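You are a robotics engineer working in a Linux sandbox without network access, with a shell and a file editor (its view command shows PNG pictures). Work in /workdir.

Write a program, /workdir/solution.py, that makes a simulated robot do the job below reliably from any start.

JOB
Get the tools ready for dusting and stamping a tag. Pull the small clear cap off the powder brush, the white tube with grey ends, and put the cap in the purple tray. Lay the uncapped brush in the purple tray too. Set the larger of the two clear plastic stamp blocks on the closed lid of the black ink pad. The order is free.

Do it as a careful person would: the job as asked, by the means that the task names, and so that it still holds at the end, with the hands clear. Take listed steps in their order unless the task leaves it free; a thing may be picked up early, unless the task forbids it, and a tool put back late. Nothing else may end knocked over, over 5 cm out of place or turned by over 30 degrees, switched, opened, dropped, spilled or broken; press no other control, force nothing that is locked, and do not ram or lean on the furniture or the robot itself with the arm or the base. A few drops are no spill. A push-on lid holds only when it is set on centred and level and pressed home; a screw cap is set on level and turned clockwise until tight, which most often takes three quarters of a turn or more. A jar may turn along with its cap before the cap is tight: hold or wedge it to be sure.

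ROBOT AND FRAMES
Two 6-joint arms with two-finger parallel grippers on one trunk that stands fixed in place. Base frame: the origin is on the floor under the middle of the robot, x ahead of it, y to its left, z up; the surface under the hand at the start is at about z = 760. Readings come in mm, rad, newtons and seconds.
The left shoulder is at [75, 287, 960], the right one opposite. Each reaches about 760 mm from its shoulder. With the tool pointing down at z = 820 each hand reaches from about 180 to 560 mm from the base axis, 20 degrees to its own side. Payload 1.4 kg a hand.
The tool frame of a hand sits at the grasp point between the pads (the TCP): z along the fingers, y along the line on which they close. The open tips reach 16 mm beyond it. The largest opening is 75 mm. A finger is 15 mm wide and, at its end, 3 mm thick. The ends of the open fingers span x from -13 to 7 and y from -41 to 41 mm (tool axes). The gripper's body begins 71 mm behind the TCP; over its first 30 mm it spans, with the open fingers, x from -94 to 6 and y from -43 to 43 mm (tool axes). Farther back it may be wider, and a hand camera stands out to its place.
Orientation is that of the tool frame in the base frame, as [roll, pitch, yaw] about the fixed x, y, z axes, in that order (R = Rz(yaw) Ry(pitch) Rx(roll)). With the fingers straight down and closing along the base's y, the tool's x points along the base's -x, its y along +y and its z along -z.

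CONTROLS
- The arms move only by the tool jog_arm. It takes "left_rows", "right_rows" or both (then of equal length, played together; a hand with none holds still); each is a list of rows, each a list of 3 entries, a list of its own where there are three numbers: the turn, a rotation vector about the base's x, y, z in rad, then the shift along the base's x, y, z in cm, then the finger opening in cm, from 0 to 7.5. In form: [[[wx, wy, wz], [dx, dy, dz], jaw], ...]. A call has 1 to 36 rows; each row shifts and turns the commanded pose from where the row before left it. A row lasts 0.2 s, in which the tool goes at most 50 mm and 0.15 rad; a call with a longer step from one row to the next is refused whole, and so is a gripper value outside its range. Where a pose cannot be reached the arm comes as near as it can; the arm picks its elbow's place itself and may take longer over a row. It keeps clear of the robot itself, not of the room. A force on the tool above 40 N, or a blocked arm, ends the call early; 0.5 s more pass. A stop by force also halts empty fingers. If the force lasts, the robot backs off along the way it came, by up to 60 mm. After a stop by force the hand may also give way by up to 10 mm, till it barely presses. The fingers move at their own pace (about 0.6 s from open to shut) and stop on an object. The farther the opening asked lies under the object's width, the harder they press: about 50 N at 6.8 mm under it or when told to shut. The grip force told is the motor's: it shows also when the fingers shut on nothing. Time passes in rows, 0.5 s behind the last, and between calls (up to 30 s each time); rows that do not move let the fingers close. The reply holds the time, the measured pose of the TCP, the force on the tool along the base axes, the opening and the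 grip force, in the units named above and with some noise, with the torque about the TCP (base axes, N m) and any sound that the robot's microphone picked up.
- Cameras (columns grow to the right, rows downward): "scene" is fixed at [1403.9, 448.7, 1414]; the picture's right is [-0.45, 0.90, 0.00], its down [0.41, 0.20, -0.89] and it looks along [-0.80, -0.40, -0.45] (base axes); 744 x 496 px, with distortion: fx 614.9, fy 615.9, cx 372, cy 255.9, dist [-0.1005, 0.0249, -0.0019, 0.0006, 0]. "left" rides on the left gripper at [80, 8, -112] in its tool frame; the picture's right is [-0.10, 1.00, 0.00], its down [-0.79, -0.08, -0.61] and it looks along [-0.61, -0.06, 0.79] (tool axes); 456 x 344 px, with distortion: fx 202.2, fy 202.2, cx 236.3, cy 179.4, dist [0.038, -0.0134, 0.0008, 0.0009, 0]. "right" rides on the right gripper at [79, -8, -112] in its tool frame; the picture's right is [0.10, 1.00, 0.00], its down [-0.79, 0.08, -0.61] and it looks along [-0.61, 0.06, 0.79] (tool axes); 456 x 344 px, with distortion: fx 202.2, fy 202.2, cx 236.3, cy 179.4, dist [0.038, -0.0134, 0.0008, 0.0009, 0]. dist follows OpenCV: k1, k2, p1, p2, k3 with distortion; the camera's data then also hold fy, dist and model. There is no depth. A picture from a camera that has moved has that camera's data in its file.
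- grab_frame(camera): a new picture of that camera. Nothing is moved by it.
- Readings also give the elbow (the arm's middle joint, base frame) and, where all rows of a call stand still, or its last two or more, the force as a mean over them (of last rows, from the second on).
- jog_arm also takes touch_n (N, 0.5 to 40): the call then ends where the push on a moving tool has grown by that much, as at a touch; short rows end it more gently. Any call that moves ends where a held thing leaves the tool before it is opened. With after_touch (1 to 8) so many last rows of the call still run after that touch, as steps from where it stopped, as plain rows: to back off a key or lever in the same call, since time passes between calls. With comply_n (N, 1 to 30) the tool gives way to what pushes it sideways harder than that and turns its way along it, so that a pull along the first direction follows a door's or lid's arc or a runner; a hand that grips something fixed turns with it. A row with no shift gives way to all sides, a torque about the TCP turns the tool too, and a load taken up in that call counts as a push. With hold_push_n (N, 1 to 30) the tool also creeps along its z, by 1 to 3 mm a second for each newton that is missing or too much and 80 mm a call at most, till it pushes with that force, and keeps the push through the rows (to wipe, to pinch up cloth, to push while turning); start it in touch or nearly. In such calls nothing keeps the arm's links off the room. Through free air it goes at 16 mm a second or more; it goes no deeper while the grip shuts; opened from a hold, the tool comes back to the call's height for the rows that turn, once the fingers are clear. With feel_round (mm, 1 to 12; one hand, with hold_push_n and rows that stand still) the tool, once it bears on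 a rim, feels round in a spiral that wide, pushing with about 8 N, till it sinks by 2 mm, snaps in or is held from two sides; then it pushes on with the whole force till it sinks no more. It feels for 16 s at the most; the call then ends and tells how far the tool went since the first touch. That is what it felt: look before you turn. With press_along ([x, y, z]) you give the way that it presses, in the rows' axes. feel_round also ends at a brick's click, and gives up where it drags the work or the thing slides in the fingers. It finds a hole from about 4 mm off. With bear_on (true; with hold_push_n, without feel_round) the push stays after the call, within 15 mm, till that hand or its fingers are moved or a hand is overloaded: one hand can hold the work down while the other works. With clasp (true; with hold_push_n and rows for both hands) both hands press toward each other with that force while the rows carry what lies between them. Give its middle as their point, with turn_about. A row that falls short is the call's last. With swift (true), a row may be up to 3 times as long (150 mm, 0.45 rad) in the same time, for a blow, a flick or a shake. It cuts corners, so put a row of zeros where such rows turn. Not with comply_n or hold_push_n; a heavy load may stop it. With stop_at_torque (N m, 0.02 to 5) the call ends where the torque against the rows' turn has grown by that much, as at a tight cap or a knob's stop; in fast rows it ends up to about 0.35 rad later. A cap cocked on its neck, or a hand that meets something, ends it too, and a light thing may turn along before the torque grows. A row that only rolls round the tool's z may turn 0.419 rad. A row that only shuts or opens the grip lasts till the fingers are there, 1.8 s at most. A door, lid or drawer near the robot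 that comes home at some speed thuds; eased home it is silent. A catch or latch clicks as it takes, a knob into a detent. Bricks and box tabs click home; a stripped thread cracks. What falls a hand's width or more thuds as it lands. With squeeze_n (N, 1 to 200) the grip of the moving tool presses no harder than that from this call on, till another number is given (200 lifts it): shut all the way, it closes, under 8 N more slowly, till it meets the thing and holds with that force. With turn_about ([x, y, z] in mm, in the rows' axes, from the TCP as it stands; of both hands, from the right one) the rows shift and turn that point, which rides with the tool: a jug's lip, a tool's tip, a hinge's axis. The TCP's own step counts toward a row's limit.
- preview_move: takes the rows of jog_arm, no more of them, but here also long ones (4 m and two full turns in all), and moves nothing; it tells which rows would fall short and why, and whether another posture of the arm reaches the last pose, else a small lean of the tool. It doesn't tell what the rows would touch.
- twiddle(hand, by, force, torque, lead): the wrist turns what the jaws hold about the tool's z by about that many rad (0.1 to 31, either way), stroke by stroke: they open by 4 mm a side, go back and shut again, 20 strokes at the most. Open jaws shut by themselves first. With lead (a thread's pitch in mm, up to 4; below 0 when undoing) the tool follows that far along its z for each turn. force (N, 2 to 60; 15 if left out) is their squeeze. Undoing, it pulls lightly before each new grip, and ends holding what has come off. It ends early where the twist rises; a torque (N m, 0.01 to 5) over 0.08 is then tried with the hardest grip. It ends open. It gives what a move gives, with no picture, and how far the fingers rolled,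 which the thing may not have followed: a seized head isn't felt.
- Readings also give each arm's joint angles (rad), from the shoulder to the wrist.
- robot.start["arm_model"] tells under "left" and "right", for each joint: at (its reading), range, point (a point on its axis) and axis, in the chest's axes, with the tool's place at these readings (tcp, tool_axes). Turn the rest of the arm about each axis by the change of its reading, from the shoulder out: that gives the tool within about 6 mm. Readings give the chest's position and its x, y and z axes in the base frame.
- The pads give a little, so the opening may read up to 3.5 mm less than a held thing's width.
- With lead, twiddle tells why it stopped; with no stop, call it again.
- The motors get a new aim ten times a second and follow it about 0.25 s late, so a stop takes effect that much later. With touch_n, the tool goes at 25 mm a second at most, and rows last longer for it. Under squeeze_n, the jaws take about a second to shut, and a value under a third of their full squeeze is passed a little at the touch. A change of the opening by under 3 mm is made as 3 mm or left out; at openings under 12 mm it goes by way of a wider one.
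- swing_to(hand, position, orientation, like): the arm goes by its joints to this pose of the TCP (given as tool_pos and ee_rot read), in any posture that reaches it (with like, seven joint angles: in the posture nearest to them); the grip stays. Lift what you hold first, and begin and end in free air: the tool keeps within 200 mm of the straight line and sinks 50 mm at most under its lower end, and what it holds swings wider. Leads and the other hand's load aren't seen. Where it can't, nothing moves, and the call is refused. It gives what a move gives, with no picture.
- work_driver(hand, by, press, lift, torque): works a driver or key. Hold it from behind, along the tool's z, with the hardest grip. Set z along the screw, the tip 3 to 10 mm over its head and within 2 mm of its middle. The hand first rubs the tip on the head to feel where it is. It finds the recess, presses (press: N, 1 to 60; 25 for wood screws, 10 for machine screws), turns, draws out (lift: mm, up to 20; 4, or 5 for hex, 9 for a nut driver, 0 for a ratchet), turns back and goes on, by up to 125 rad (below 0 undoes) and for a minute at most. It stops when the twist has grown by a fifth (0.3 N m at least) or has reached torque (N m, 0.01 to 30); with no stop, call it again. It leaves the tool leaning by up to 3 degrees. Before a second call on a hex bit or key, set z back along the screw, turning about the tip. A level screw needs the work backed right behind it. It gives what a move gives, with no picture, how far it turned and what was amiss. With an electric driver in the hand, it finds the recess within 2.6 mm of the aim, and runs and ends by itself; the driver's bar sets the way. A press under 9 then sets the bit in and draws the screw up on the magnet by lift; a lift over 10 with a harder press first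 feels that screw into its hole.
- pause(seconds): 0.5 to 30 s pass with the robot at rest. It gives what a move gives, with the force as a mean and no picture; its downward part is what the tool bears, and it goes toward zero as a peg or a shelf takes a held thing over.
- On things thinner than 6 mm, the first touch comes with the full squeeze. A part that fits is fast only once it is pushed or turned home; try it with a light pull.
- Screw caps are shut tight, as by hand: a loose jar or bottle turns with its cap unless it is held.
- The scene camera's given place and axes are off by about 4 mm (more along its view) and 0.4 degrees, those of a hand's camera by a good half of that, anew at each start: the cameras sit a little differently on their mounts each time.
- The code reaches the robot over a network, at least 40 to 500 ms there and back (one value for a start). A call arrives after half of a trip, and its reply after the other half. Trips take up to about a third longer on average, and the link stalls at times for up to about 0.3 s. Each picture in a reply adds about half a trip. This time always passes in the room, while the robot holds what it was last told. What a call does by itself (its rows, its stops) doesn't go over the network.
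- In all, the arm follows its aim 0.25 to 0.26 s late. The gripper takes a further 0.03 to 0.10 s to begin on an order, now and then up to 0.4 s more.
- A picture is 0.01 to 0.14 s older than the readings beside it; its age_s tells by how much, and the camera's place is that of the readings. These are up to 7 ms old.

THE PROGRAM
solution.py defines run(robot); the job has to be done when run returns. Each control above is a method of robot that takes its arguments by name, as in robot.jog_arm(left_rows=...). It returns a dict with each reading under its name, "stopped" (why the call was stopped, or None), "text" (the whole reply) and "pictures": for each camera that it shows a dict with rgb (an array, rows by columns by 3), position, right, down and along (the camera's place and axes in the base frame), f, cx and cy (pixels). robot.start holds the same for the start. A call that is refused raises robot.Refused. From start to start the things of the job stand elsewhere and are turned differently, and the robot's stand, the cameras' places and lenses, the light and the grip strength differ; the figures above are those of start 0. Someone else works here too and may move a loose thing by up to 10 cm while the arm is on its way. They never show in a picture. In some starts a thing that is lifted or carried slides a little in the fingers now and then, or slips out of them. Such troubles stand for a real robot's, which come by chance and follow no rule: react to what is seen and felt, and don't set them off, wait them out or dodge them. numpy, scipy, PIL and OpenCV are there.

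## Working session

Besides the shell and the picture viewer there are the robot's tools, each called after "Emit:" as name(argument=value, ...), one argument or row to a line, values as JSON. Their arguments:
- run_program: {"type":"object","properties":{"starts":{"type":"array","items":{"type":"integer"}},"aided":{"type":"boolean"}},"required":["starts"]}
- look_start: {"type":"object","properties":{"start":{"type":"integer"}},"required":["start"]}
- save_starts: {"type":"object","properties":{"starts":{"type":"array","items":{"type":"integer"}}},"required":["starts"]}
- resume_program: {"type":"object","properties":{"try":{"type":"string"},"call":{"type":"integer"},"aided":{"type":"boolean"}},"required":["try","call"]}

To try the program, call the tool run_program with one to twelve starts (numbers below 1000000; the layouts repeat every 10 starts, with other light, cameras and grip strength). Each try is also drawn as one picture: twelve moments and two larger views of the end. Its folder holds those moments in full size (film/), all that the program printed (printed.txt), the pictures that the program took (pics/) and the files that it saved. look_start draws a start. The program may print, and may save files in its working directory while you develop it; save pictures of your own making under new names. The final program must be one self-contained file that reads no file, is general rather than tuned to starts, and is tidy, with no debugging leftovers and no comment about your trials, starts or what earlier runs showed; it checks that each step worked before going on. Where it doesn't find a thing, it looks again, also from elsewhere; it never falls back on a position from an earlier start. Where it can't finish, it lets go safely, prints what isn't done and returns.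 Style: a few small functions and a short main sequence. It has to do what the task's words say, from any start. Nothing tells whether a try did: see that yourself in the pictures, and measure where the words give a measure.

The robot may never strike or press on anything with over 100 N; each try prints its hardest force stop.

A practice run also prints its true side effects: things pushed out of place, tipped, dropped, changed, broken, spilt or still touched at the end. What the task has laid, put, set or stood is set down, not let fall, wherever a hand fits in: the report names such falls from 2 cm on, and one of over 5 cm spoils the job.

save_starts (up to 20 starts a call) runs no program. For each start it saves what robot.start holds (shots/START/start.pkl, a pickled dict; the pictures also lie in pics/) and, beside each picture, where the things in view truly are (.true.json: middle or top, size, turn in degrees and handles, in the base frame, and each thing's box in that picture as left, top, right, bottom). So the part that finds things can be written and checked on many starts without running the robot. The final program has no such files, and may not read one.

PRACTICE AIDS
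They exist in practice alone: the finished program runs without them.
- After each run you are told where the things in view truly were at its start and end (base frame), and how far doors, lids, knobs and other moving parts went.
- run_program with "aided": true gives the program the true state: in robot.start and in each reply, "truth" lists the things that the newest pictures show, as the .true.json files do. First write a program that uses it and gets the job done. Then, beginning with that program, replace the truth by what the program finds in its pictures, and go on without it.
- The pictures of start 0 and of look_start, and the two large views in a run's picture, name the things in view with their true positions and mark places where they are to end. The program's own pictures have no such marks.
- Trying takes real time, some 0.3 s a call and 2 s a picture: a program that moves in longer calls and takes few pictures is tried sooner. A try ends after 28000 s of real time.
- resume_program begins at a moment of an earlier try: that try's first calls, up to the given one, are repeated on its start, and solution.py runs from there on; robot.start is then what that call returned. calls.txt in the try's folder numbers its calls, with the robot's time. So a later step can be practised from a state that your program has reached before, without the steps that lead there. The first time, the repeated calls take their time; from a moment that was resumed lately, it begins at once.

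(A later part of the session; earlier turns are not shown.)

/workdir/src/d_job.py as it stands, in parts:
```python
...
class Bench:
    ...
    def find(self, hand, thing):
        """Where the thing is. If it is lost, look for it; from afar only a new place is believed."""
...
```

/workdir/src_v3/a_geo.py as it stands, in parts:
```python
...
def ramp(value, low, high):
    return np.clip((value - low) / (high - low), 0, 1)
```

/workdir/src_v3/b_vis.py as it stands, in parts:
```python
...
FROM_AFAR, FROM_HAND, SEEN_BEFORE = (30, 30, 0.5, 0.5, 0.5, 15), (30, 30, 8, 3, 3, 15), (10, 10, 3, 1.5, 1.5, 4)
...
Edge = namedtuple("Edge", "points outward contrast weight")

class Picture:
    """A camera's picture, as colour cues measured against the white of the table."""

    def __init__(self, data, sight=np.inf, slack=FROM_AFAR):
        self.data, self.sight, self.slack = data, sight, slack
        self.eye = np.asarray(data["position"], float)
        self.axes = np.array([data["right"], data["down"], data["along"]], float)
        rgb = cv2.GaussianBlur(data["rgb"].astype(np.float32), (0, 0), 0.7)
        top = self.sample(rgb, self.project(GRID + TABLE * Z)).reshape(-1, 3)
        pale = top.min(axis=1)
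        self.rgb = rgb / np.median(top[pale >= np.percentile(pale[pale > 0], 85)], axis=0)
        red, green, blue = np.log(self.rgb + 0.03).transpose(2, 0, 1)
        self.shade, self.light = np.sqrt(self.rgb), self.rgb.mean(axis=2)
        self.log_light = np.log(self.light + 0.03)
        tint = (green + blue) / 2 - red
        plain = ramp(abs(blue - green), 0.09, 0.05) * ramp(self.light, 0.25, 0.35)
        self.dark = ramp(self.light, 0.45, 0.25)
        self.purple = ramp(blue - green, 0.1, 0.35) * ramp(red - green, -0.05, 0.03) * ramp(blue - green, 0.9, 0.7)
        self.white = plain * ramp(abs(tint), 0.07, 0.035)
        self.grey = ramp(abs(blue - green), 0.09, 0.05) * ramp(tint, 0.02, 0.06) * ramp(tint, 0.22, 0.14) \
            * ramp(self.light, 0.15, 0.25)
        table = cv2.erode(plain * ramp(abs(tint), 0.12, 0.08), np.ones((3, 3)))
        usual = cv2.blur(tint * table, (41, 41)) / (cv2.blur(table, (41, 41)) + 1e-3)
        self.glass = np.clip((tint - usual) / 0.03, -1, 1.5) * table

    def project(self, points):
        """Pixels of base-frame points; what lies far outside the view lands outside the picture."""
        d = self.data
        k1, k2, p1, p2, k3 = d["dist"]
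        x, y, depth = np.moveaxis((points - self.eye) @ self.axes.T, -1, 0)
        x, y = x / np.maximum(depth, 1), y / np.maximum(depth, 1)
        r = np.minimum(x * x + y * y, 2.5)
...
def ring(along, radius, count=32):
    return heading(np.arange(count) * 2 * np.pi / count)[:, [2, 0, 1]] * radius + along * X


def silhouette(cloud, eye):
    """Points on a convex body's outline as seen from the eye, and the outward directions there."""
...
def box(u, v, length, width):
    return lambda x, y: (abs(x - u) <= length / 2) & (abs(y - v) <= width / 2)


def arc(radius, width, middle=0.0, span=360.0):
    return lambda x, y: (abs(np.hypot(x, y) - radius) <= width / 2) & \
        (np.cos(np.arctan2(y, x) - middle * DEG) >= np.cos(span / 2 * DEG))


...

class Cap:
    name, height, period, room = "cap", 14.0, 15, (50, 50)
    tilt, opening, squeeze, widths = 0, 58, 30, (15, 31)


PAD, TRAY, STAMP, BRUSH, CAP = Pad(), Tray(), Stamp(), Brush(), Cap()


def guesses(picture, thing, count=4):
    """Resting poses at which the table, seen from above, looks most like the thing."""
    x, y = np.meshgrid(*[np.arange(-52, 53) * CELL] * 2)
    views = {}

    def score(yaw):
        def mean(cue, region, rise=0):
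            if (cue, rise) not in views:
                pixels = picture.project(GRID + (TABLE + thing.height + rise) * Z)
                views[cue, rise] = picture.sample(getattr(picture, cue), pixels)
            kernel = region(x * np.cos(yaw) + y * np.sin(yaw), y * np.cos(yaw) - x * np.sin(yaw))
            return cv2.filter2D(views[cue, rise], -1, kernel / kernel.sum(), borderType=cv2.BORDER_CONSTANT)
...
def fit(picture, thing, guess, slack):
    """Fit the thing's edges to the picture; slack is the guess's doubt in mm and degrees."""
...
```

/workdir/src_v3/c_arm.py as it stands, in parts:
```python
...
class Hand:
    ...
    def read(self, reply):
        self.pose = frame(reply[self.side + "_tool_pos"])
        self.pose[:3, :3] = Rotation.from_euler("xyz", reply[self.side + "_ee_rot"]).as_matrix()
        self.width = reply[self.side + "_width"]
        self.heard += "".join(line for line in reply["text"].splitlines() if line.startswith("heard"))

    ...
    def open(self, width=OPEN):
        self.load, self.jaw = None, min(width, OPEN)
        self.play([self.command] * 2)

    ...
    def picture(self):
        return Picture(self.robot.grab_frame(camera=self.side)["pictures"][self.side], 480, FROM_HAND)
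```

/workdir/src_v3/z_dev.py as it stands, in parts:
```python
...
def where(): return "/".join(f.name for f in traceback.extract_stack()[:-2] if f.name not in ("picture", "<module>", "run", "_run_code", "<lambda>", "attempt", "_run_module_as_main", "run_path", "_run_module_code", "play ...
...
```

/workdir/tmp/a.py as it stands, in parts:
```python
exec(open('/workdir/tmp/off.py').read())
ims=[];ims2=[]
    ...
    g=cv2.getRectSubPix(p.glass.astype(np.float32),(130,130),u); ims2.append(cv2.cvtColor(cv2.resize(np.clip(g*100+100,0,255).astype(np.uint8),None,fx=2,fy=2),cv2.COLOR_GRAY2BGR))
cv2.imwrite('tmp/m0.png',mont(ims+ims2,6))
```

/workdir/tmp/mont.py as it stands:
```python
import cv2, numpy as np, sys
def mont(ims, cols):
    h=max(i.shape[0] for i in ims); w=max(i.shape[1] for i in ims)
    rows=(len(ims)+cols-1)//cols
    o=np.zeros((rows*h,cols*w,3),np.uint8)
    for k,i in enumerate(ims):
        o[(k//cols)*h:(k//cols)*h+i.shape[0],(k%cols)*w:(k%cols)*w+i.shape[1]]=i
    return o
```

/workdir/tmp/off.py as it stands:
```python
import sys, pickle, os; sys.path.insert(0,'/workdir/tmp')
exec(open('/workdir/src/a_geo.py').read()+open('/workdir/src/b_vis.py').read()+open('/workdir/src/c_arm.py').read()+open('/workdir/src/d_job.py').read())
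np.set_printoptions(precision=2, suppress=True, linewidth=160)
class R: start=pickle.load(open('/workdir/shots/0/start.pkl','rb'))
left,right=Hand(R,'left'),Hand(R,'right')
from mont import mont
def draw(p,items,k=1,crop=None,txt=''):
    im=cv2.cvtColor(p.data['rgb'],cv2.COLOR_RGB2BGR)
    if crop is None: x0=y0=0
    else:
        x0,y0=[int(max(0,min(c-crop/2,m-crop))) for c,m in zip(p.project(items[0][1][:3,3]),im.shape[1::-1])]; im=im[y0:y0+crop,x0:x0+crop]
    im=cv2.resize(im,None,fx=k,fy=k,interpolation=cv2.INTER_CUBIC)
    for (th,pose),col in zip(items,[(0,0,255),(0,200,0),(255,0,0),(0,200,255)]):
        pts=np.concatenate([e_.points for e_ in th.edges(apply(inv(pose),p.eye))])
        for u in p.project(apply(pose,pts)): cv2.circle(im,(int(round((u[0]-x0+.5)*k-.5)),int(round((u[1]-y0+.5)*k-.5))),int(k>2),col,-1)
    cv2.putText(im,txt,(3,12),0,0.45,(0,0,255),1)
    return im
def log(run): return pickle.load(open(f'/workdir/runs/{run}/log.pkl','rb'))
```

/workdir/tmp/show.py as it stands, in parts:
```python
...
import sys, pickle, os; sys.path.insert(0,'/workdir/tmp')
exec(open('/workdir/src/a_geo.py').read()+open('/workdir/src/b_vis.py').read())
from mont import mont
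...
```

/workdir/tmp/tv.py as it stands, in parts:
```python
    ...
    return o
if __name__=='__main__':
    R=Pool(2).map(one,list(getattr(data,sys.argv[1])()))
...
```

Emit:
run_program(
  starts=[20,21,23,25,26,29],
  aided=true,
)

```text
start 20: the program ran to its end; ended at 99 s after 56 calls; force stops 0; side effects: powder brush is still touched; picture: runs/020_start20/film.png
truly, at the start (base frame, mm): anti-static powder brush middle [472.0, -137.0, 776.0], turned -143.0 degrees; powder tray top [607.0, 162.0, 763.0], turned 83.0 degrees; large clear stamp middle [394.0, -18.0, 766.0], turned 178.0 degrees; ink pad lid middle [290.0, -191.0, 772.0], turned -135.0 degrees; watermark ink pad middle [290.0, -191.0, 767.0], turned -135.0 degrees; brush cap middle [494.0, -187.0, 774.0], turned -143.0 degrees; heat tool switch middle [531.0, -357.0, 792.0], turned to -0.0 degrees (shut 0.0, open -22.0); heat tool middle [539.0, -397.0, 792.0], turned -35.0 degrees; powder tray middle [607.0, 162.0, 770.0], turned 83.0 degrees; cross-lock tweezers middle [507.0, -493.0, 770.0], turned -51.0 degrees; tweezer arm middle [489.0, -485.0, 768.0], turned to -0.0 degrees (shut 0.0, open 4.0); wire stand middle [593.0, -435.0, 773.0], turned to -0.0 degrees (shut 0.0, open 62.0); right powder box latch middle [712.0, -239.0, 811.0], turned to -0.0 degrees (shut 0.0, open 100.0); craft mat middle [672.0, -318.0, 761.0], turned -135.0 degrees; powder box lid middle [741.0, -151.0, 815.0], turned -108.0 degrees; embossing powder box middle [741.0, -151.0, 789.0], turned -108.0 degrees
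truly, at the end (base frame, mm): anti-static powder brush middle [265.0, -375.0, 944.0], turned 86.0 degrees; powder tray top [607.0, 162.0, 763.0], turned 83.0 degrees; large clear stamp middle [394.0, -18.0, 766.0], turned 178.0 degrees; ink pad lid middle [290.0, -191.0, 772.0], turned -135.0 degrees; brush cap middle [211.0, -371.0, 944.0], turned 86.0 degrees; watermark ink pad middle [290.0, -191.0, 767.0], turned -135.0 degrees; tweezer arm middle [489.0, -485.0, 768.0], turned to -0.0 degrees (shut 0.0, open 4.0); heat tool switch middle [531.0, -357.0, 792.0], turned to -0.0 degrees (shut 0.0, open -22.0); heat tool middle [539.0, -397.0, 792.0], turned -35.0 degrees; cross-lock tweezers middle [507.0, -493.0, 770.0], turned -51.0 degrees; gel pen middle [162.0, -621.0, 764.0], turned -137.0 degrees; heat tool cord middle [399.0, -616.0, 768.0]; wire stand middle [593.0, -435.0, 773.0], turned to -0.0 degrees (shut 0.0, open 62.0); gel pen middle [226.0, -705.0, 764.0], turned -128.0 degrees; card strip middle [35.0, -672.0, 760.0], turned -132.0 degrees; card strip middle [81.0, -718.0, 760.0], turned -137.0 degrees
truly, parts that move: heat tool switch turns from 0 (shut) to -22 (open) degrees: -0 at the start, -0 to -0 on the way, -0 at the end; tweezer arm turns from 0 (shut) to 4 (open) degrees: -0 at the start, -0 to -0 on the way, -0 at the end; wire stand turns from 0 (shut) to 62 (open) degrees: -0 at the start, -0 to -0 on the way, -0 at the end; right powder box latch turns from 0 (shut) to 100 (open) degrees: -0 at the start, -0 to -0 on the way, -0 at the end; left powder box latch turns from 0 (shut) to 100 (open) degrees: -0 at the start, -0 to -0 on the way, -0 at the end
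Setback while trying to uncap: the right hand cannot reach there
Setback while trying to uncap: the right hand cannot reach there
Setback while trying to uncap: the right hand cannot reach there
Setback while trying to uncap: the right hand cannot reach there
Setback while trying to uncap: the right hand cannot reach there
Setback while trying to uncap: the right hand cannot reach there
NOT DONE: uncap

start 21: the program ran to its end; ended at 152 s after 80 calls; force stops 0; side effects: powder brush is still touched; picture: runs/020_start21/film.png
truly, at the start (base frame, mm): anti-static powder brush middle [542.0, -137.0, 776.0], turned -143.0 degrees; powder tray top [682.0, 103.0, 763.0], turned 21.0 degrees; large clear stamp middle [257.0, -128.0, 766.0], turned -96.0 degrees; ink pad lid middle [361.0, -191.0, 772.0], turned -135.0 degrees; gel pen middle [233.0, -621.0, 764.0], turned -137.0 degrees; gel pen middle [296.0, -704.0, 764.0], turned -128.0 degrees; card strip middle [152.0, -718.0, 760.0], turned -137.0 degrees; heat tool cord middle [470.0, -616.0, 768.0]; watermark ink pad middle [361.0, -191.0, 767.0], turned -135.0 degrees; tweezer arm middle [560.0, -485.0, 768.0], turned to -0.0 degrees (shut 0.0, open 4.0); cross-lock tweezers middle [577.0, -493.0, 770.0], turned -51.0 degrees; punch lever middle [318.0, -855.0, 818.0], turned to -0.0 degrees (shut 0.0, open 18.0); circle punch middle [317.0, -854.0, 785.0], turned 135.0 degrees; heat tool middle [610.0, -397.0, 792.0], turned -35.0 degrees; heat tool switch middle [602.0, -357.0, 792.0], turned to -0.0 degrees (shut 0.0, open -22.0); brush cap middle [565.0, -187.0, 774.0], turned -143.0 degrees
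truly, at the end (base frame, mm): anti-static powder brush middle [260.0, -384.0, 947.0], turned 121.0 degrees; powder tray top [682.0, 103.0, 763.0], turned 21.0 degrees; large clear stamp middle [257.0, -128.0, 766.0], turned -96.0 degrees; ink pad lid middle [361.0, -191.0, 772.0], turned -135.0 degrees; watermark ink pad middle [361.0, -191.0, 767.0], turned -135.0 degrees; gel pen middle [233.0, -621.0, 764.0], turned -137.0 degrees; heat tool cord middle [470.0, -616.0, 768.0]; tweezer arm middle [560.0, -485.0, 768.0], turned to -0.0 degrees (shut 0.0, open 4.0); cross-lock tweezers middle [577.0, -493.0, 770.0], turned -51.0 degrees; heat tool middle [610.0, -397.0, 792.0], turned -35.0 degrees; heat tool switch middle [602.0, -357.0, 792.0], turned to -0.0 degrees (shut 0.0, open -22.0); gel pen middle [296.0, -704.0, 764.0], turned -128.0 degrees; card strip middle [106.0, -672.0, 760.0], turned -132.0 degrees; brush cap middle [415.0, 63.0, 774.0], turned -59.0 degrees; card strip middle [152.0, -718.0, 760.0], turned -137.0 degrees
truly, parts that move: tweezer arm turns from 0 (shut) to 4 (open) degrees: -0 at the start, -0 to -0 on the way, -0 at the end; punch lever turns from 0 (shut) to 18 (open) degrees: -0 at the start, -0 to -0 on the way, -0 at the end; heat tool switch turns from 0 (shut) to -22 (open) degrees: -0 at the start, -0 to -0 on the way, -0 at the end; right powder box latch turns from 0 (shut) to 100 (open) degrees: -0 at the start, -0 to -0 on the way, -0 at the end; left powder box latch turns from 0 (shut) to 100 (open) degrees: -0 at the start, -0 to -0 on the way, -0 at the end

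start 23: the program ran to its end; ended at 131 s after 80 calls; force stops 0; side effects: powder brush is still touched; picture: runs/020_start23/film.png
truly, at the start (base frame, mm): anti-static powder brush middle [472.0, -137.0, 776.0], turned -143.0 degrees; powder tray top [532.0, 168.0, 763.0], turned -21.0 degrees; large clear stamp middle [369.0, 47.0, 766.0], turned -142.0 degrees; ink pad lid middle [290.0, -191.0, 772.0], turned -135.0 degrees; gel pen middle [162.0, -621.0, 764.0], turned -137.0 degrees; heat tool cord middle [399.0, -616.0, 768.0]; tweezer arm middle [489.0, -485.0, 768.0], turned to -0.0 degrees (shut 0.0, open 4.0); cross-lock tweezers middle [507.0, -493.0, 770.0], turned -51.0 degrees; powder tray middle [532.0, 168.0, 770.0], turned -21.0 degrees; gel pen middle [226.0, -704.0, 764.0], turned -128.0 degrees; heat tool middle [539.0, -397.0, 792.0], turned -35.0 degrees; heat tool switch middle [531.0, -357.0, 792.0], turned to -0.0 degrees (shut 0.0, open -22.0); watermark ink pad middle [290.0, -191.0, 767.0], turned -135.0 degrees; wire stand middle [593.0, -435.0, 773.0], turned to -0.0 degrees (shut 0.0, open 62.0); brush cap middle [494.0, -187.0, 774.0], turned -143.0 degrees
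truly, at the end (base frame, mm): anti-static powder brush middle [257.0, -379.0, 944.0], turned 90.0 degrees; powder tray top [532.0, 168.0, 763.0], turned -21.0 degrees; large clear stamp middle [369.0, 47.0, 766.0], turned -142.0 degrees; ink pad lid middle [290.0, -191.0, 772.0], turned -135.0 degrees; watermark ink pad middle [290.0, -191.0, 767.0], turned -135.0 degrees; tweezer arm middle [489.0, -485.0, 768.0], turned to -0.0 degrees (shut 0.0, open 4.0); heat tool middle [539.0, -397.0, 792.0], turned -35.0 degrees; cross-lock tweezers middle [507.0, -493.0, 770.0], turned -51.0 degrees; heat tool cord middle [399.0, -616.0, 768.0]; brush cap middle [426.0, 97.0, 770.0], turned 175.0 degrees; wire stand middle [593.0, -435.0, 773.0], turned to -0.0 degrees (shut 0.0, open 62.0); powder tray middle [532.0, 168.0, 770.0], turned -21.0 degrees; gift tag middle [594.0, -622.0, 763.0], turned -129.0 degrees; craft mat middle [672.0, -318.0, 761.0], turned -135.0 degrees
truly, parts that move: tweezer arm turns from 0 (shut) to 4 (open) degrees: -0 at the start, -0 to -0 on the way, -0 at the end; heat tool switch turns from 0 (shut) to -22 (open) degrees: -0 at the start, -0 to -0 on the way, -0 at the end; wire stand turns from 0 (shut) to 62 (open) degrees: -0 at the start, -0 to -0 on the way, -0 at the end; right powder box latch turns from 0 (shut) to 100 (open) degrees: -0 at the start, -0 to -0 on the way, -0 at the end; left powder box latch turns from 0 (shut) to 100 (open) degrees: -0 at the start, -0 to -0 on the way, -0 at the end

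start 25: the program ran to its end; ended at 138 s after 77 calls; force stops 0; side effects: powder brush is still touched; picture: runs/020_start25/film.png
truly, at the start (base frame, mm): anti-static powder brush middle [472.0, -66.0, 776.0], turned -143.0 degrees; powder tray top [540.0, 130.0, 763.0], turned 162.0 degrees; large clear stamp middle [267.0, 26.0, 766.0], turned -31.0 degrees; ink pad lid middle [290.0, -120.0, 772.0], turned -135.0 degrees; watermark ink pad middle [290.0, -120.0, 767.0], turned -135.0 degrees; brush cap middle [494.0, -116.0, 774.0], turned -143.0 degrees; heat tool switch middle [531.0, -286.0, 792.0], turned to -0.0 degrees (shut 0.0, open -22.0); powder tray middle [540.0, 130.0, 770.0], turned 162.0 degrees; heat tool middle [539.0, -326.0, 792.0], turned -35.0 degrees; cross-lock tweezers middle [507.0, -422.0, 770.0], turned -51.0 degrees; tweezer arm middle [489.0, -414.0, 768.0], turned to -0.0 degrees (shut 0.0, open 4.0); wire stand middle [593.0, -364.0, 773.0], turned to -0.0 degrees (shut 0.0, open 62.0); craft mat middle [672.0, -247.0, 761.0], turned -135.0 degrees; right powder box latch middle [712.0, -168.0, 811.0], turned to -0.0 degrees (shut 0.0, open 100.0)
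truly, at the end (base frame, mm): anti-static powder brush middle [257.0, -380.0, 945.0], turned 95.0 degrees; powder tray top [540.0, 130.0, 763.0], turned 162.0 degrees; large clear stamp middle [267.0, 26.0, 766.0], turned -31.0 degrees; ink pad lid middle [290.0, -120.0, 772.0], turned -135.0 degrees; gel pen middle [162.0, -550.0, 764.0], turned -137.0 degrees; heat tool cord middle [399.0, -545.0, 768.0]; heat tool middle [539.0, -326.0, 792.0], turned -35.0 degrees; watermark ink pad middle [290.0, -120.0, 767.0], turned -135.0 degrees; heat tool switch middle [531.0, -286.0, 792.0], turned to -0.0 degrees (shut 0.0, open -22.0); gel pen middle [226.0, -634.0, 764.0], turned -128.0 degrees; wire stand middle [593.0, -364.0, 773.0], turned to -0.0 degrees (shut 0.0, open 62.0); card strip middle [35.0, -601.0, 760.0], turned -132.0 degrees; card strip middle [81.0, -647.0, 760.0], turned -137.0 degrees; brush cap middle [520.0, 141.0, 774.0], turned 105.0 degrees; gift tag middle [594.0, -551.0, 763.0], turned -129.0 degrees; powder tray middle [540.0, 130.0, 770.0], turned 162.0 degrees
truly, parts that move: heat tool switch turns from 0 (shut) to -22 (open) degrees: -0 at the start, -0 to -0 on the way, -0 at the end; tweezer arm turns from 0 (shut) to 4 (open) degrees: -0 at the start, -0 to -0 on the way, -0 at the end; wire stand turns from 0 (shut) to 62 (open) degrees: -0 at the start, -0 to -0 on the way, -0 at the end; right powder box latch turns from 0 (shut) to 100 (open) degrees: -0 at the start, -0 to -0 on the way, -0 at the end; left powder box latch turns from 0 (shut) to 100 (open) degrees: -0 at the start, -0 to -0 on the way, -0 at the end

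start 26: the program ran to its end; ended at 154 s after 82 calls; force stops 0; side effects: powder brush is still touched; picture: runs/020_start26/film.png
truly, at the start (base frame, mm): anti-static powder brush middle [507.0, -102.0, 776.0], turned -143.0 degrees; powder tray top [589.0, 244.0, 763.0], turned -159.0 degrees; large clear stamp middle [366.0, 47.0, 766.0], turned 91.0 degrees; ink pad lid middle [325.0, -156.0, 772.0], turned -135.0 degrees; gel pen middle [197.0, -585.0, 764.0], turned -137.0 degrees; heat tool cord middle [434.0, -581.0, 768.0]; powder tray middle [589.0, 244.0, 770.0], turned -159.0 degrees; gel pen middle [261.0, -669.0, 764.0], turned -128.0 degrees; tweezer arm middle [525.0, -450.0, 768.0], turned to -0.0 degrees (shut 0.0, open 4.0); cross-lock tweezers middle [542.0, -458.0, 770.0], turned -51.0 degrees; card strip middle [71.0, -636.0, 760.0], turned -132.0 degrees; heat tool middle [575.0, -362.0, 792.0], turned -35.0 degrees; card strip middle [117.0, -682.0, 760.0], turned -137.0 degrees; watermark ink pad middle [325.0, -156.0, 767.0], turned -135.0 degrees; heat tool switch middle [566.0, -322.0, 792.0], turned to -0.0 degrees (shut 0.0, open -22.0); punch lever middle [283.0, -820.0, 818.0], turned to -0.0 degrees (shut 0.0, open 18.0)
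truly, at the end (base frame, mm): anti-static powder brush middle [255.0, -380.0, 946.0], turned 78.0 degrees; powder tray top [589.0, 244.0, 763.0], turned -159.0 degrees; large clear stamp middle [366.0, 47.0, 766.0], turned 91.0 degrees; ink pad lid middle [325.0, -156.0, 772.0], turned -135.0 degrees; gel pen middle [197.0, -585.0, 764.0], turned -137.0 degrees; watermark ink pad middle [325.0, -156.0, 767.0], turned -135.0 degrees; heat tool cord middle [434.0, -581.0, 768.0]; tweezer arm middle [525.0, -450.0, 768.0], turned to -0.0 degrees (shut 0.0, open 4.0); heat tool middle [575.0, -362.0, 792.0], turned -35.0 degrees; heat tool switch middle [566.0, -322.0, 792.0], turned to -0.0 degrees (shut 0.0, open -22.0); gel pen middle [261.0, -669.0, 764.0], turned -128.0 degrees; card strip middle [71.0, -636.0, 760.0], turned -132.0 degrees; card strip middle [117.0, -682.0, 760.0], turned -137.0 degrees; powder tray middle [589.0, 244.0, 770.0], turned -159.0 degrees; wire stand middle [628.0, -400.0, 773.0], turned to -0.0 degrees (shut 0.0, open 62.0)
truly, parts that move: tweezer arm turns from 0 (shut) to 4 (open) degrees: -0 at the start, -0 to -0 on the way, -0 at the end; heat tool switch turns from 0 (shut) to -22 (open) degrees: -0 at the start, -0 to -0 on the way, -0 at the end; punch lever turns from 0 (shut) to 18 (open) degrees: -0 at the start, -0 to -0 on the way, -0 at the end; right powder box latch turns from 0 (shut) to 100 (open) degrees: -0 at the start, -0 to -0 on the way, -0 at the end; left powder box latch turns from 0 (shut) to 100 (open) degrees: -0 at the start, -0 to -0 on the way, -0 at the end; wire stand turns from 0 (shut) to 62 (open) degrees: -0 at the start, -0 to -0 on the way, -0 at the end

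start 29: the program ran to its end; ended at 149 s after 82 calls; force stops 0; side effects: powder brush is still touched; picture: runs/020_start29/film.png
truly, at the start (base frame, mm): anti-static powder brush middle [472.0, -137.0, 776.0], turned -143.0 degrees; powder tray top [626.0, 128.0, 763.0], turned -145.0 degrees; large clear stamp middle [386.0, 28.0, 766.0], turned 72.0 degrees; ink pad lid middle [290.0, -191.0, 772.0], turned -135.0 degrees; watermark ink pad middle [290.0, -191.0, 767.0], turned -135.0 degrees; brush cap middle [494.0, -187.0, 774.0], turned -143.0 degrees; heat tool switch middle [531.0, -357.0, 792.0], turned to -0.0 degrees (shut 0.0, open -22.0); heat tool middle [539.0, -397.0, 792.0], turned -35.0 degrees
truly, at the end (base frame, mm): anti-static powder brush middle [259.0, -385.0, 949.0], turned 115.0 degrees; powder tray top [626.0, 128.0, 763.0], turned -145.0 degrees; large clear stamp middle [386.0, 28.0, 766.0], turned 72.0 degrees; ink pad lid middle [290.0, -191.0, 772.0], turned -135.0 degrees; watermark ink pad middle [290.0, -191.0, 767.0], turned -135.0 degrees; tweezer arm middle [489.0, -485.0, 768.0], turned to -0.0 degrees (shut 0.0, open 4.0); heat tool middle [539.0, -397.0, 792.0], turned -35.0 degrees; cross-lock tweezers middle [507.0, -493.0, 770.0], turned -51.0 degrees; heat tool switch middle [531.0, -357.0, 792.0], turned to -0.0 degrees (shut 0.0, open -22.0); gel pen middle [162.0, -621.0, 764.0], turned -137.0 degrees; heat tool cord middle [399.0, -616.0, 768.0]; wire stand middle [593.0, -435.0, 773.0], turned to -0.0 degrees (shut 0.0, open 62.0); gel pen middle [226.0, -704.0, 764.0], turned -128.0 degrees; card strip middle [35.0, -672.0, 760.0], turned -132.0 degrees; card strip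 middle [81.0, -718.0, 760.0], turned -137.0 degrees; gift tag middle [594.0, -622.0, 763.0], turned -129.0 degrees
truly, parts that move: heat tool switch turns from 0 (shut) to -22 (open) degrees: -0 at the start, -0 to -0 on the way, -0 at the end; tweezer arm turns from 0 (shut) to 4 (open) degrees: -0 at the start, -0 to -0 on the way, -0 at the end; wire stand turns from 0 (shut) to 62 (open) degrees: -0 at the start, -0 to -0 on the way, -0 at the end; right powder box latch turns from 0 (shut) to 100 (open) degrees: -0 at the start, -0 to -0 on the way, -0 at the end; left powder box latch turns from 0 (shut) to 100 (open) degrees: -0 at the start, -0 to -0 on the way, -0 at the end
Setback while trying to uncap: the right hand cannot reach there
```

```bash
cd /workdir && for s in 20 21 23 25 26 29; do echo == $s; grep -h -E "cap \[|SETBACK|STOP|SOUND" runs/020_start$s/notes.txt | cut -c1-220 | awk '!s[$4 $5 $6 $7 $8]++' | head -7; done; cat runs/020_start20/notes.txt | sed -n 5,16p | cut -c1-200
```

```text
== 20
[20 t41 p4] STOP short ["right hand out of reach, approached as far as the arm can: row 29 (row 29: the arm would meet the robot's body; short by 5.0 mm and 0.052 rad)"] _probe/uncap/offer_brush/travel
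[20 t41 p4] SETBACK the right hand cannot reach there _probe/uncap/offer_brush/travel/refuse
[51 t84 p10] cap [211.0, -370.0, 944.0] 85.0 90 from [292. 418. 868.]
[53 t90 p11] cap [211.0, -371.0, 944.0] 86.0 90 from [292. 418. 868.]
== 21
[42 t74 p9] SOUND ['heard: pop']
[49 t96 p10] cap [415.0, 63.0, 774.0] -59.0 0 from [412.  67. 867.]
== 23
[43 t68 p9] SOUND ['heard: pop']
[46 t78 p9] SOUND ['heard: thud']
[49 t87 p10] cap [426.0, 97.0, 770.0] 175.0 90 from [391.   6. 929.]
== 25
[39 t71 p9] SOUND ['heard: pop']
[46 t92 p10] cap [520.0, 141.0, 774.0] 105.0 90 from [428.  89. 866.]
== 26
[43 t74 p9] SOUND ['heard: pop']
[47 t90 p9] SOUND ['heard: thud']
[52 t103 p11] cap [466.0, 15.0, 770.0] -47.0 90 from [527. 118. 867.]
== 29
[21 t37 p4] SETBACK the right hand cannot reach there _probe/uncap/offer_brush/travel/refuse
[46 t82 p10] SOUND ['heard: pop']
[50 t97 p10] SOUND ['heard: thud']
[6 t18 p1] search right brush [ 476. -114.  775.] 0.95 [-1.3 25.7 -0.7]
[8 t23 p2] search right brush [ 475. -115.  775.] 0.90 [-0.9 -0.6  0.1]
[10 t24 p3] search right brush [ 474. -116.  776.] 0.88 [-1.7 -1.6  0.6]
[13 t27 p3] pregrip right lag [2.5 1.3 5.3] strain 0.00 pitch/roll [-5. -1.] in tool [10.2 -0.8  5.9]
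[15 t30 p3] grip right brush 30.4
[18 t33 p4] refit right brush 0.77 [-2.2  4.7  1.5] 2 deg
[20 t41 p4] STOP short ["right hand out of reach, approached as far as the arm can: row 29 (row 29: the arm would meet the robot's body; short by 5.0 mm and 0.052 rad)"] _probe/uncap/offer_brush/trave
[20 t41 p4] SETBACK the right hand cannot reach there _probe/uncap/offer_brush/travel/refuse
[23 t44 p5] refit right brush 0.78 [ 2.8 -0.2 -1.1] 1 deg
[25 t46 p5] STOP short ["right hand out of reach, approached as far as the arm can: row 1 (row 1: the arm would meet the robot's body; short by 9.0 mm and 0.07 rad)"] _probe/uncap/offer_brush/travel
[25 t46 p5] SETBACK the right hand cannot reach there _probe/uncap/offer_brush/travel/refuse
[28 t48 p6] refit right brush 0.82 [-0.3 -0.2  0.8] 1 deg
```

```bash
cd /workdir && python - <<'E'
exec(open('tmp/off.py').read())
for s in 20,29: 
    print([l[l.find('{'):] for l in open(f'runs/020_start{s}/notes.txt') if 'STOP' in l][:1]); 
    L=log(f'020_start{s}'); print([(i,e['hands']['right']) for i,e in enumerate(L) if i in(4,5,6)])
ims=[]
for s in 21,23,25,26,29:
    L=log(f'020_start{s}')
    for i,e in enumerate(L):
        t=[t for t in e['truth'] or [] if t['name']=='brush cap']
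        if e['tag'] in('_probe','_probe/overview') and t:
            p=Picture(e['data']); u=p.project(np.array(t[0]['centre'])).round().astype(int)
            a=np.pad(cv2.cvtColor(e['data']['rgb'],cv2.COLOR_RGB2BGR),((60,60),(60,60),(0,0)))[u[1]+20:u[1]+100,u[0]+20:u[0]+100]
            g=np.pad(np.uint8(np.clip(p.glass*100+100,0,255)),60)[u[1]+20:u[1]+100,u[0]+20:u[0]+100]
            if a.shape[:2]!=(80,80): continue
            im=cv2.resize(np.vstack([a,cv2.cvtColor(g,cv2.COLOR_GRAY2BGR)]),None,fx=1.5,fy=1.5,interpolation=cv2.INTER_CUBIC); cv2.putText(im,f'{s}.{i}',(2,12),0,0.4,(0,0,255),1); ims.append(im)
cv2.imwrite('tmp/m0.png',mont(ims,13)); print(len(ims))
E
```

```text
['\n']
[(4, ([467.4, -109.9, 822.3], [-3.122, 0.077, -1.087], 30.1)), (5, ([182.9, -206.3, 848.6], [2.801, -0.583, 2.953], 29.7)), (6, ([184.1, -205.9, 869.2], [2.801, -0.574, 2.936], 29.7))]
[]
[(4, ([468.1, -132.5, 819.1], [3.121, 0.07, -1.152], 30.6)), (5, ([468.0, -132.7, 839.2], [3.119, 0.07, -1.152], 30.6)), (6, ([297.8, -59.8, 853.2], [3.133, -0.855, 1.663], 30.6))]
59
```

View /workdir/tmp/m0.png

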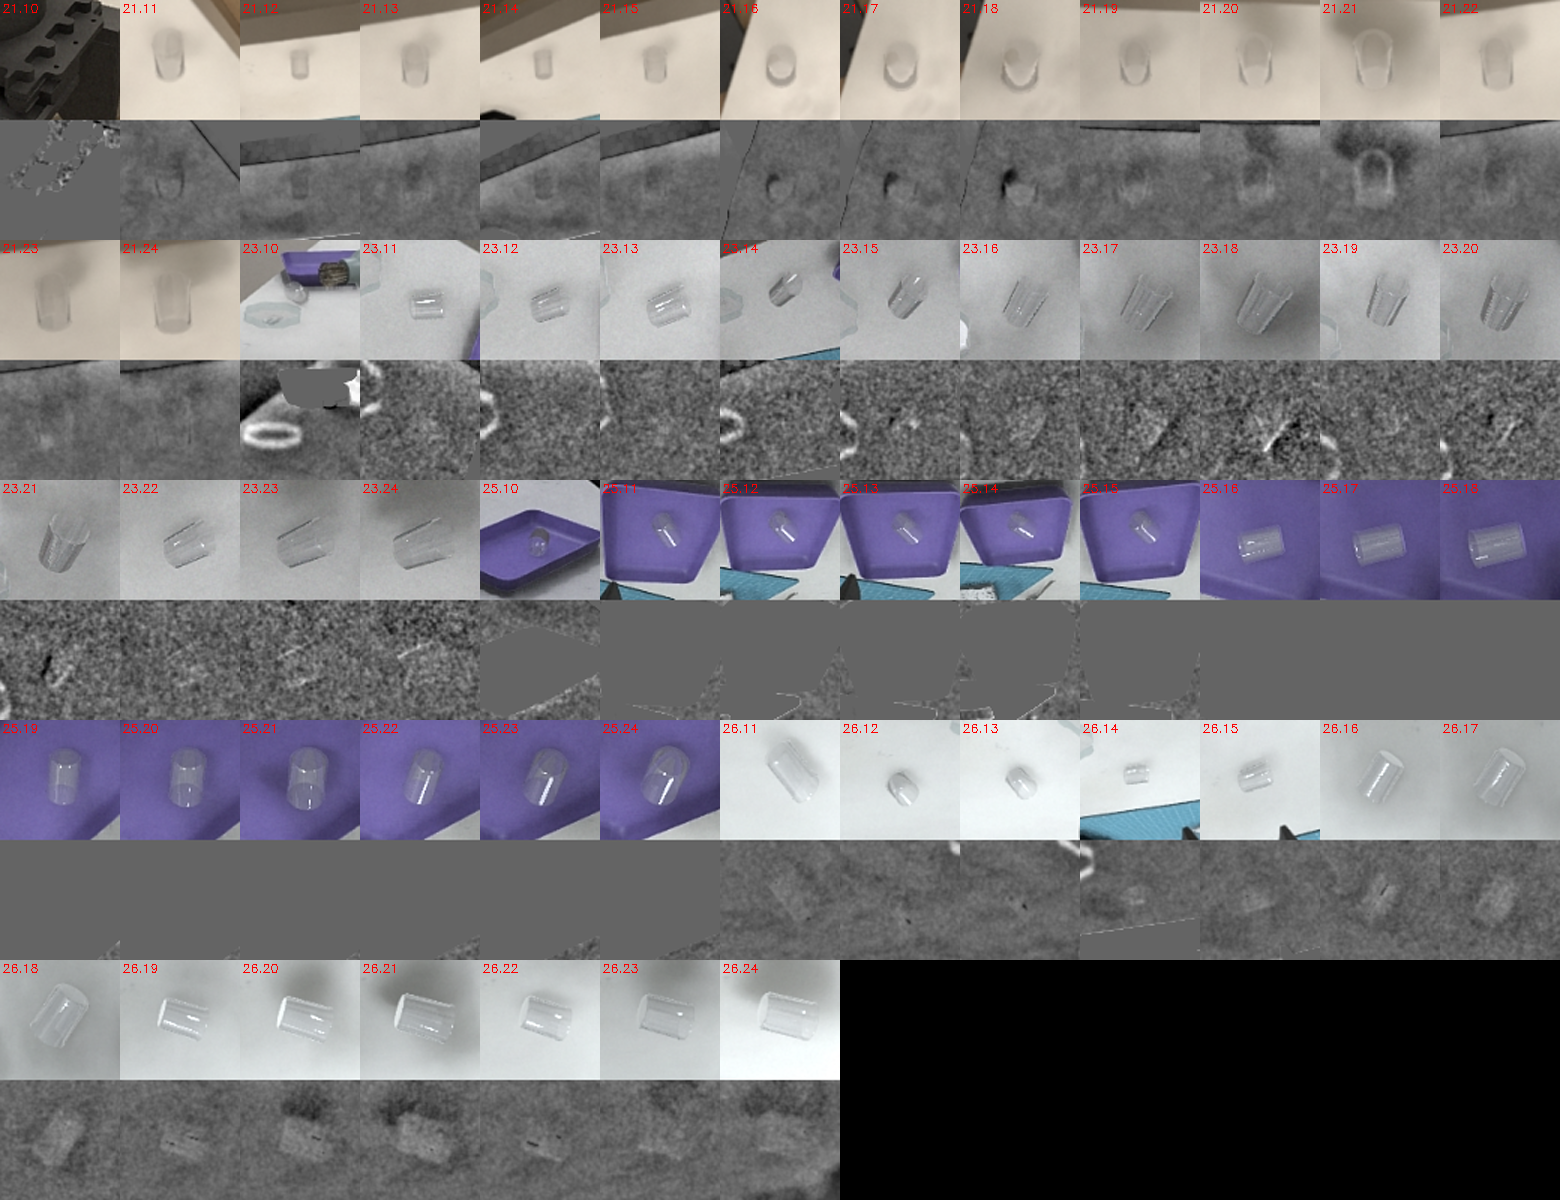

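```bash
cd /workdir && python tmp/show.py 019_start17 "[34,35,26]" 3 a && python tmp/show.py 019_start12 "[21,22,25]" 3 b && python tmp/show.py 019_start7 "[25,26,2]" 3 c && python -c "
import cv2,numpy as np
cv2.imwrite('tmp/m0.png',np.vstack([cv2.imread(f'tmp/{n}.png') for n in 'abc']))"
```

```text
37
27
28
```

View /workdir/tmp/m0.png

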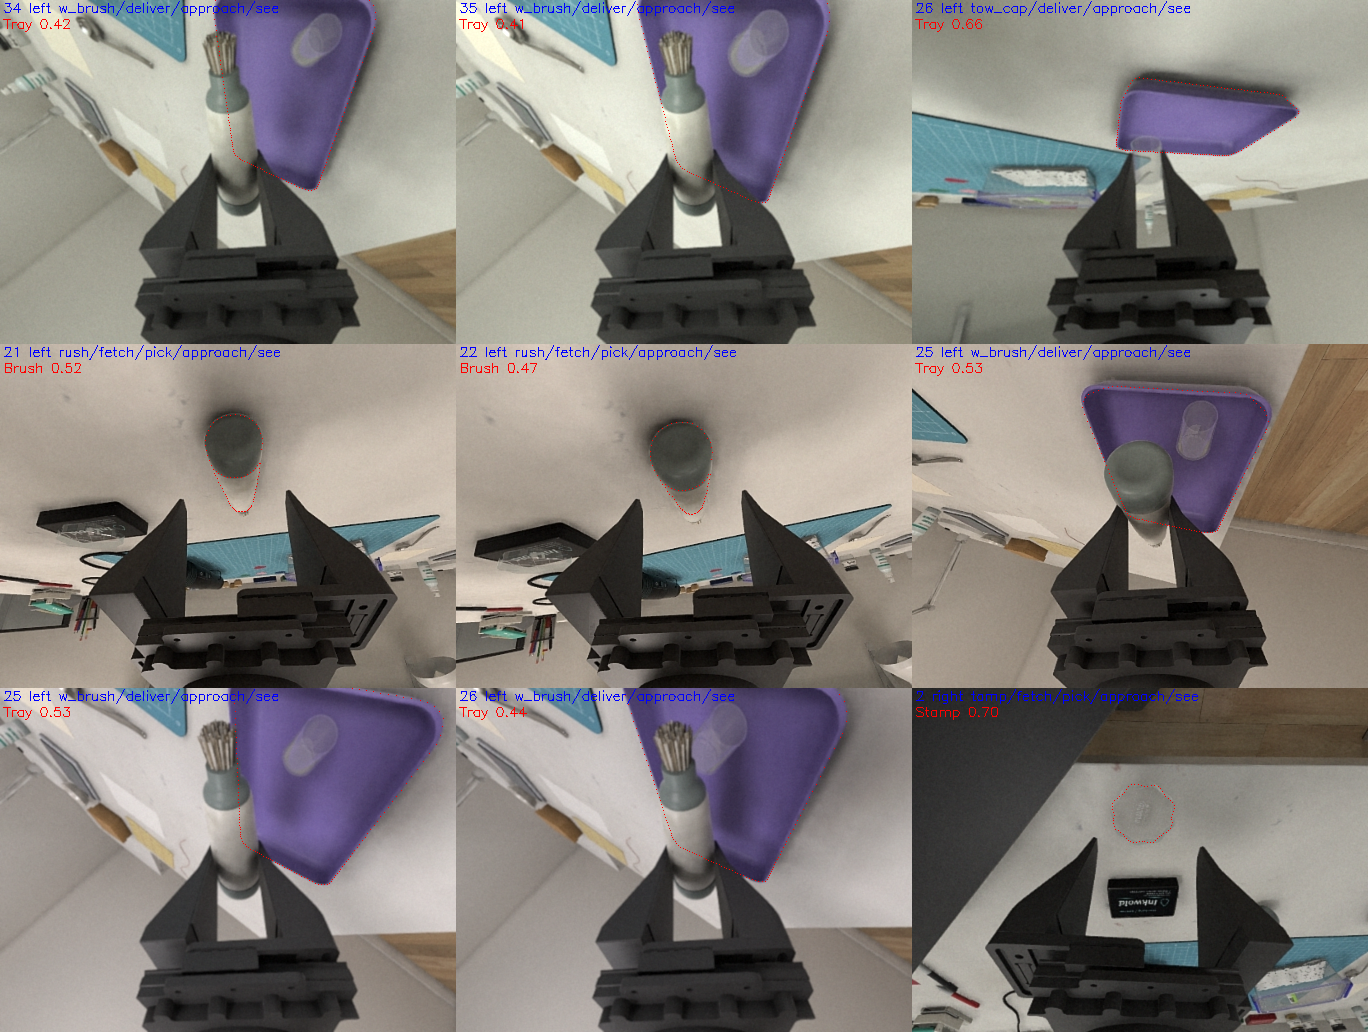

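```bash
cd /workdir && cat > tmp/capdata.py <<'E'
exec(open('/workdir/tmp/off.py').read())
import glob
def capset():
    out=[]
    for d in sorted(glob.glob('/workdir/runs/02*_start*')+glob.glob('/workdir/runs/019_start*')+glob.glob('/workdir/runs/016_start*')):
        r=d.split('/')[-1]
        if not os.path.exists(d+'/log.pkl'): continue
        L=log(r); last=None
        for i,e in enumerate(L):
            t=[t for t in e['truth'] or [] if t['name']=='brush cap']
            b=[t for t in e['truth'] or [] if 'powder brush' in t['name']]
            free=t and t[0]['centre'][2]<785 and (not b or norm(np.subtract(t[0]['centre'],b[0]['centre']))>60 or t[0]['tilt']<20)
            out.append((r,i,e,t[0] if free else None))
    return out
E
python - <<'E'
exec(open('tmp/capdata.py').read())
D=capset(); ims=[]
print(len(D),sum(d[3] is not None for d in D))
for r,i,e,t in D:
    if t is None or (r,i) not in [('020_start21',12),('020_start21',23),('020_start23',12),('020_start23',24),('020_start26',14),('020_start26',23),('019_start7',19),('019_start1',18),('020_start23',10)]: continue
    p=Picture(e['data'])
    d=cv2.GaussianBlur(abs(p.log_light-cv2.GaussianBlur(p.log_light,(0,0),2)),(0,0),1.5)
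    fl=np.median(d[p.white>0.8]); print(r,i,fl)
    im=np.uint8(ramp(d-fl,0,0.015)*255); im=cv2.cvtColor(cv2.resize(im,(456,344)),cv2.COLOR_GRAY2BGR)
    u=p.project(np.array(t['centre']))*[456/d.shape[1],344/d.shape[0]]; cv2.circle(im,tuple(u.astype(int)),35,(0,0,255),1); ims.append(im)
cv2.imwrite('tmp/m0.png',mont(ims,3))
E
```

```text
395 131
019_start1 18 0.0053547323
019_start7 19 0.0040716375
020_start21 12 0.0037524519
020_start21 23 0.0030692536
020_start23 10 0.0029601487
020_start23 12 0.006401533
020_start23 24 0.006852748
020_start26 14 0.0050096894
020_start26 23 0.0023599998
```

View /workdir/tmp/m0.png

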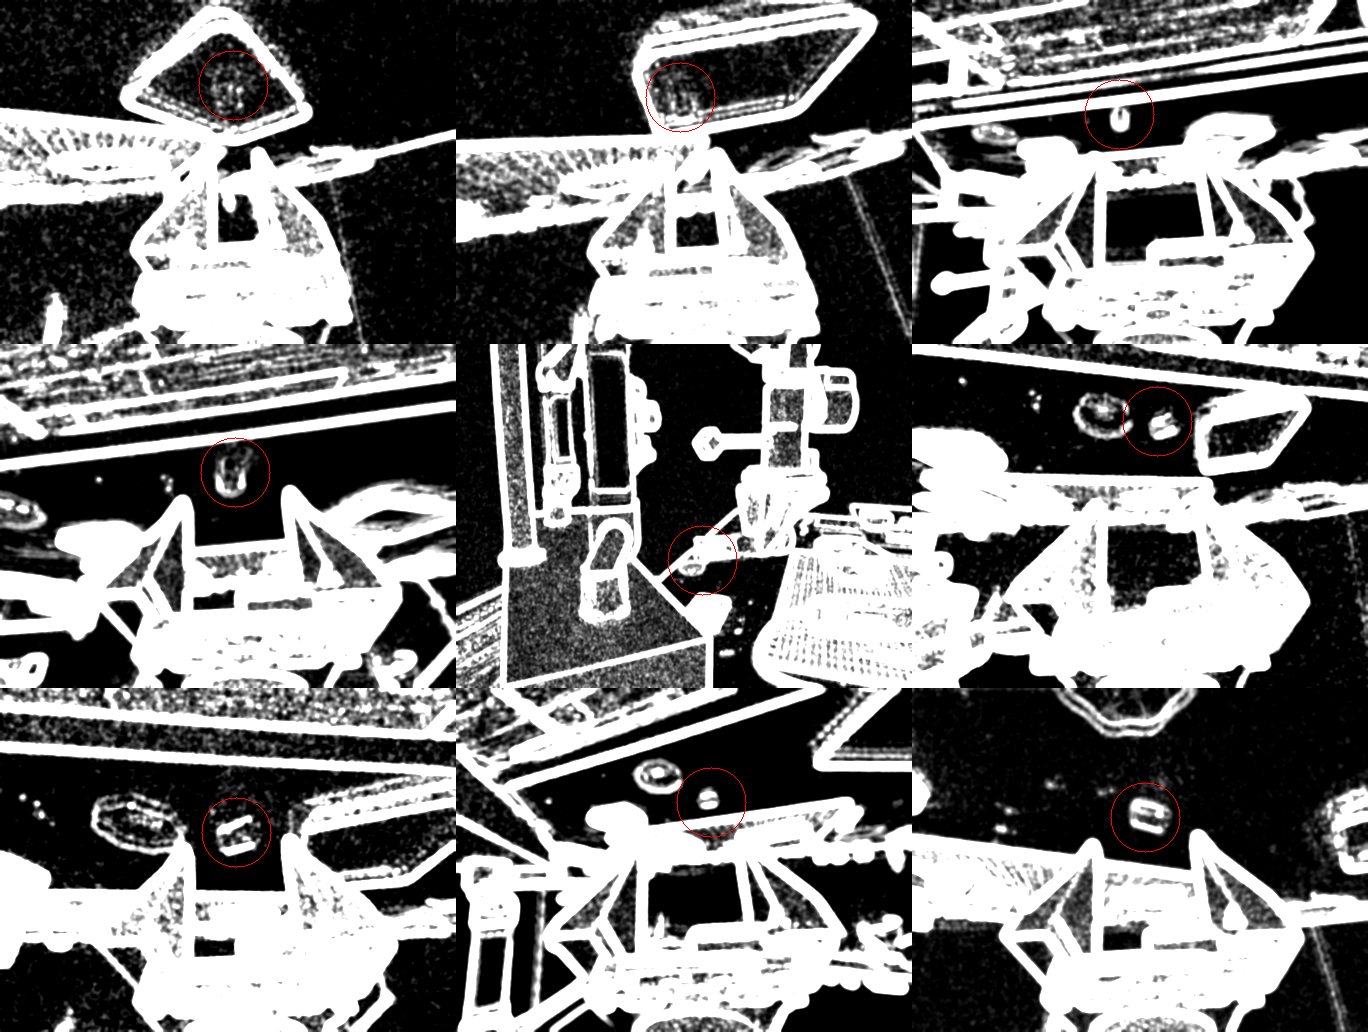

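```bash
cd /workdir && python - <<'E'
s=open('src/b_vis.py').read()
s=s.replace('''        self.glass = np.clip((tint - usual) / 0.03, -1, 1.5) * table
''','''        self.glass = np.clip((tint - usual) / 0.03, -1, 1.5) * table
        detail = blurred(abs(self.log_light - blurred(self.log_light, 2)), 1.5)
        self.blue = blue - green
        around = cv2.morphologyEx(blurred(self.blue, 1.5), cv2.MORPH_CLOSE, np.ones((49, 49)))
        self.film = np.where(around > 0.25, ramp(around - self.blue, 0.06, 0.16),
                             ramp(detail - np.median(detail[table > 0.5]), 0.002, 0.012) * table)
        self.ground = np.maximum(table, around > 0.25)
''')
s=s.replace("rgb = cv2.GaussianBlur(data[\"rgb\"].astype(np.float32), (0, 0), 0.7)","rgb = blurred(data[\"rgb\"].astype(np.float32), 0.7)")
s=s.replace('''class Picture:''','''def blurred(image, sigma):
    return cv2.GaussianBlur(image, (0, 0), sigma)


class Picture:''')
s=s.replace('''class Cap:
    name, height, period, room = "cap", 14.0, 15, (50, 50)
    tilt, opening, squeeze, widths = 0, 58, 30, (15, 31)
''','''class Cap:
    """Its x runs along it as it lies; one that stands looks, and is taken, much the same."""
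    name, height, period, room = "cap", 11.0, 180, (50, 50)
    tilt, opening, squeeze, widths = 0, 58, 30, (15, 31)
    cloud = np.r_[ring(-14, 11), ring(14, 11)]

    def likeness(self, mean):
        flanks = np.minimum(*[mean("film", box(0, v, 24, 8)) for v in (-8, 8)])
        return flanks * ramp(mean("film", arc(30, 10)), 0.35, 0.05) * ramp(mean("ground", arc(0, 52)), 0.7, 0.95)

    def edges(self, eye):
        return [Edge(*silhouette(self.cloud, eye), self.outline, 15)]

    def outline(self, picture, across):
        step = across(picture.log_light, 1.2) - across(picture.log_light, -1.2)
        washed = across(picture.blue, 1.5) - across(picture.blue, -1.5)
        return np.max([step / 0.05, -step / 0.07, washed / 0.1], axis=0) * across(picture.film, -1.5)
''')
open('src/b_vis.py','w').write(s)
E
cat > tmp/tc.py <<'E'
exec(open('/workdir/tmp/capdata.py').read())
from multiprocessing import Pool
D=capset()
def one(k):
    r,i,e,t=D[k]; p=Picture(e['data'],*((480,FROM_HAND) if e['cam']!='scene' else ()))
    res=[]
    for l,g in guesses(p,CAP):
        s=fit(p,CAP,g,p.slack); res.append((s.support*ramp(l,-0.2,0.3),l,s.support,s.pose))
    return max(res,key=lambda x:x[0])
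if __name__=='__main__':
    ks=[k for k,d in enumerate(D) if d[3] is not None or (k%4==0 and 'cap' not in d[2]['tag'])]
    with Pool(2) as P: R_=P.map(one,ks)
    ims=[]; neg=[]
    for k,(m,l,s,pose) in zip(ks,R_):
        r,i,e,t=D[k]; p=Picture(e['data'])
        if t is None:
            neg.append(m)
            if m>0.5: ims.append(cv2.resize(draw(p,[(CAP,pose)],1,100),(130,130))); cv2.putText(ims[-1],f'NEG {m:.2f}',(2,12),0,0.4,(255,0,0),1); print('neg',r,i,round(m,2),round(l,2),pose[:3,3])
        elif e['tag'].endswith(('_probe','stow_cap/deliver','overview')):
            err=norm(pose[:2,3]-t['centre'][:2]); ims.append(cv2.resize(draw(p,[(CAP,pose)],2,65),(130,130))); cv2.putText(ims[-1],f'{m:.2f} l{l:.2f} e{err:.0f}',(2,12),0,0.4,(0,0,255) if m<.55 else (0,100,0),1); cv2.putText(ims[-1],f'{r[-2:]}.{i} z{pose[2,3]-771:.0f}',(2,126),0,0.4,(0,0,0),1)
    print(len(neg),np.percentile(neg,[50,90,100]))
    cv2.imwrite('/workdir/tmp/m0.png',mont(ims,11))
E
OMP_NUM_THREADS=1 python tmp/tc.py
```

```text
neg 016_start12 6 0.57 0.48 [573.7  138.72 769.56]
neg 016_start12 10 0.54 0.49 [381.19 -61.22 771.03]
neg 019_start7 0 0.64 0.32 [841.5  -14.35 771.03]
30 [0.4  0.49 0.64]
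```

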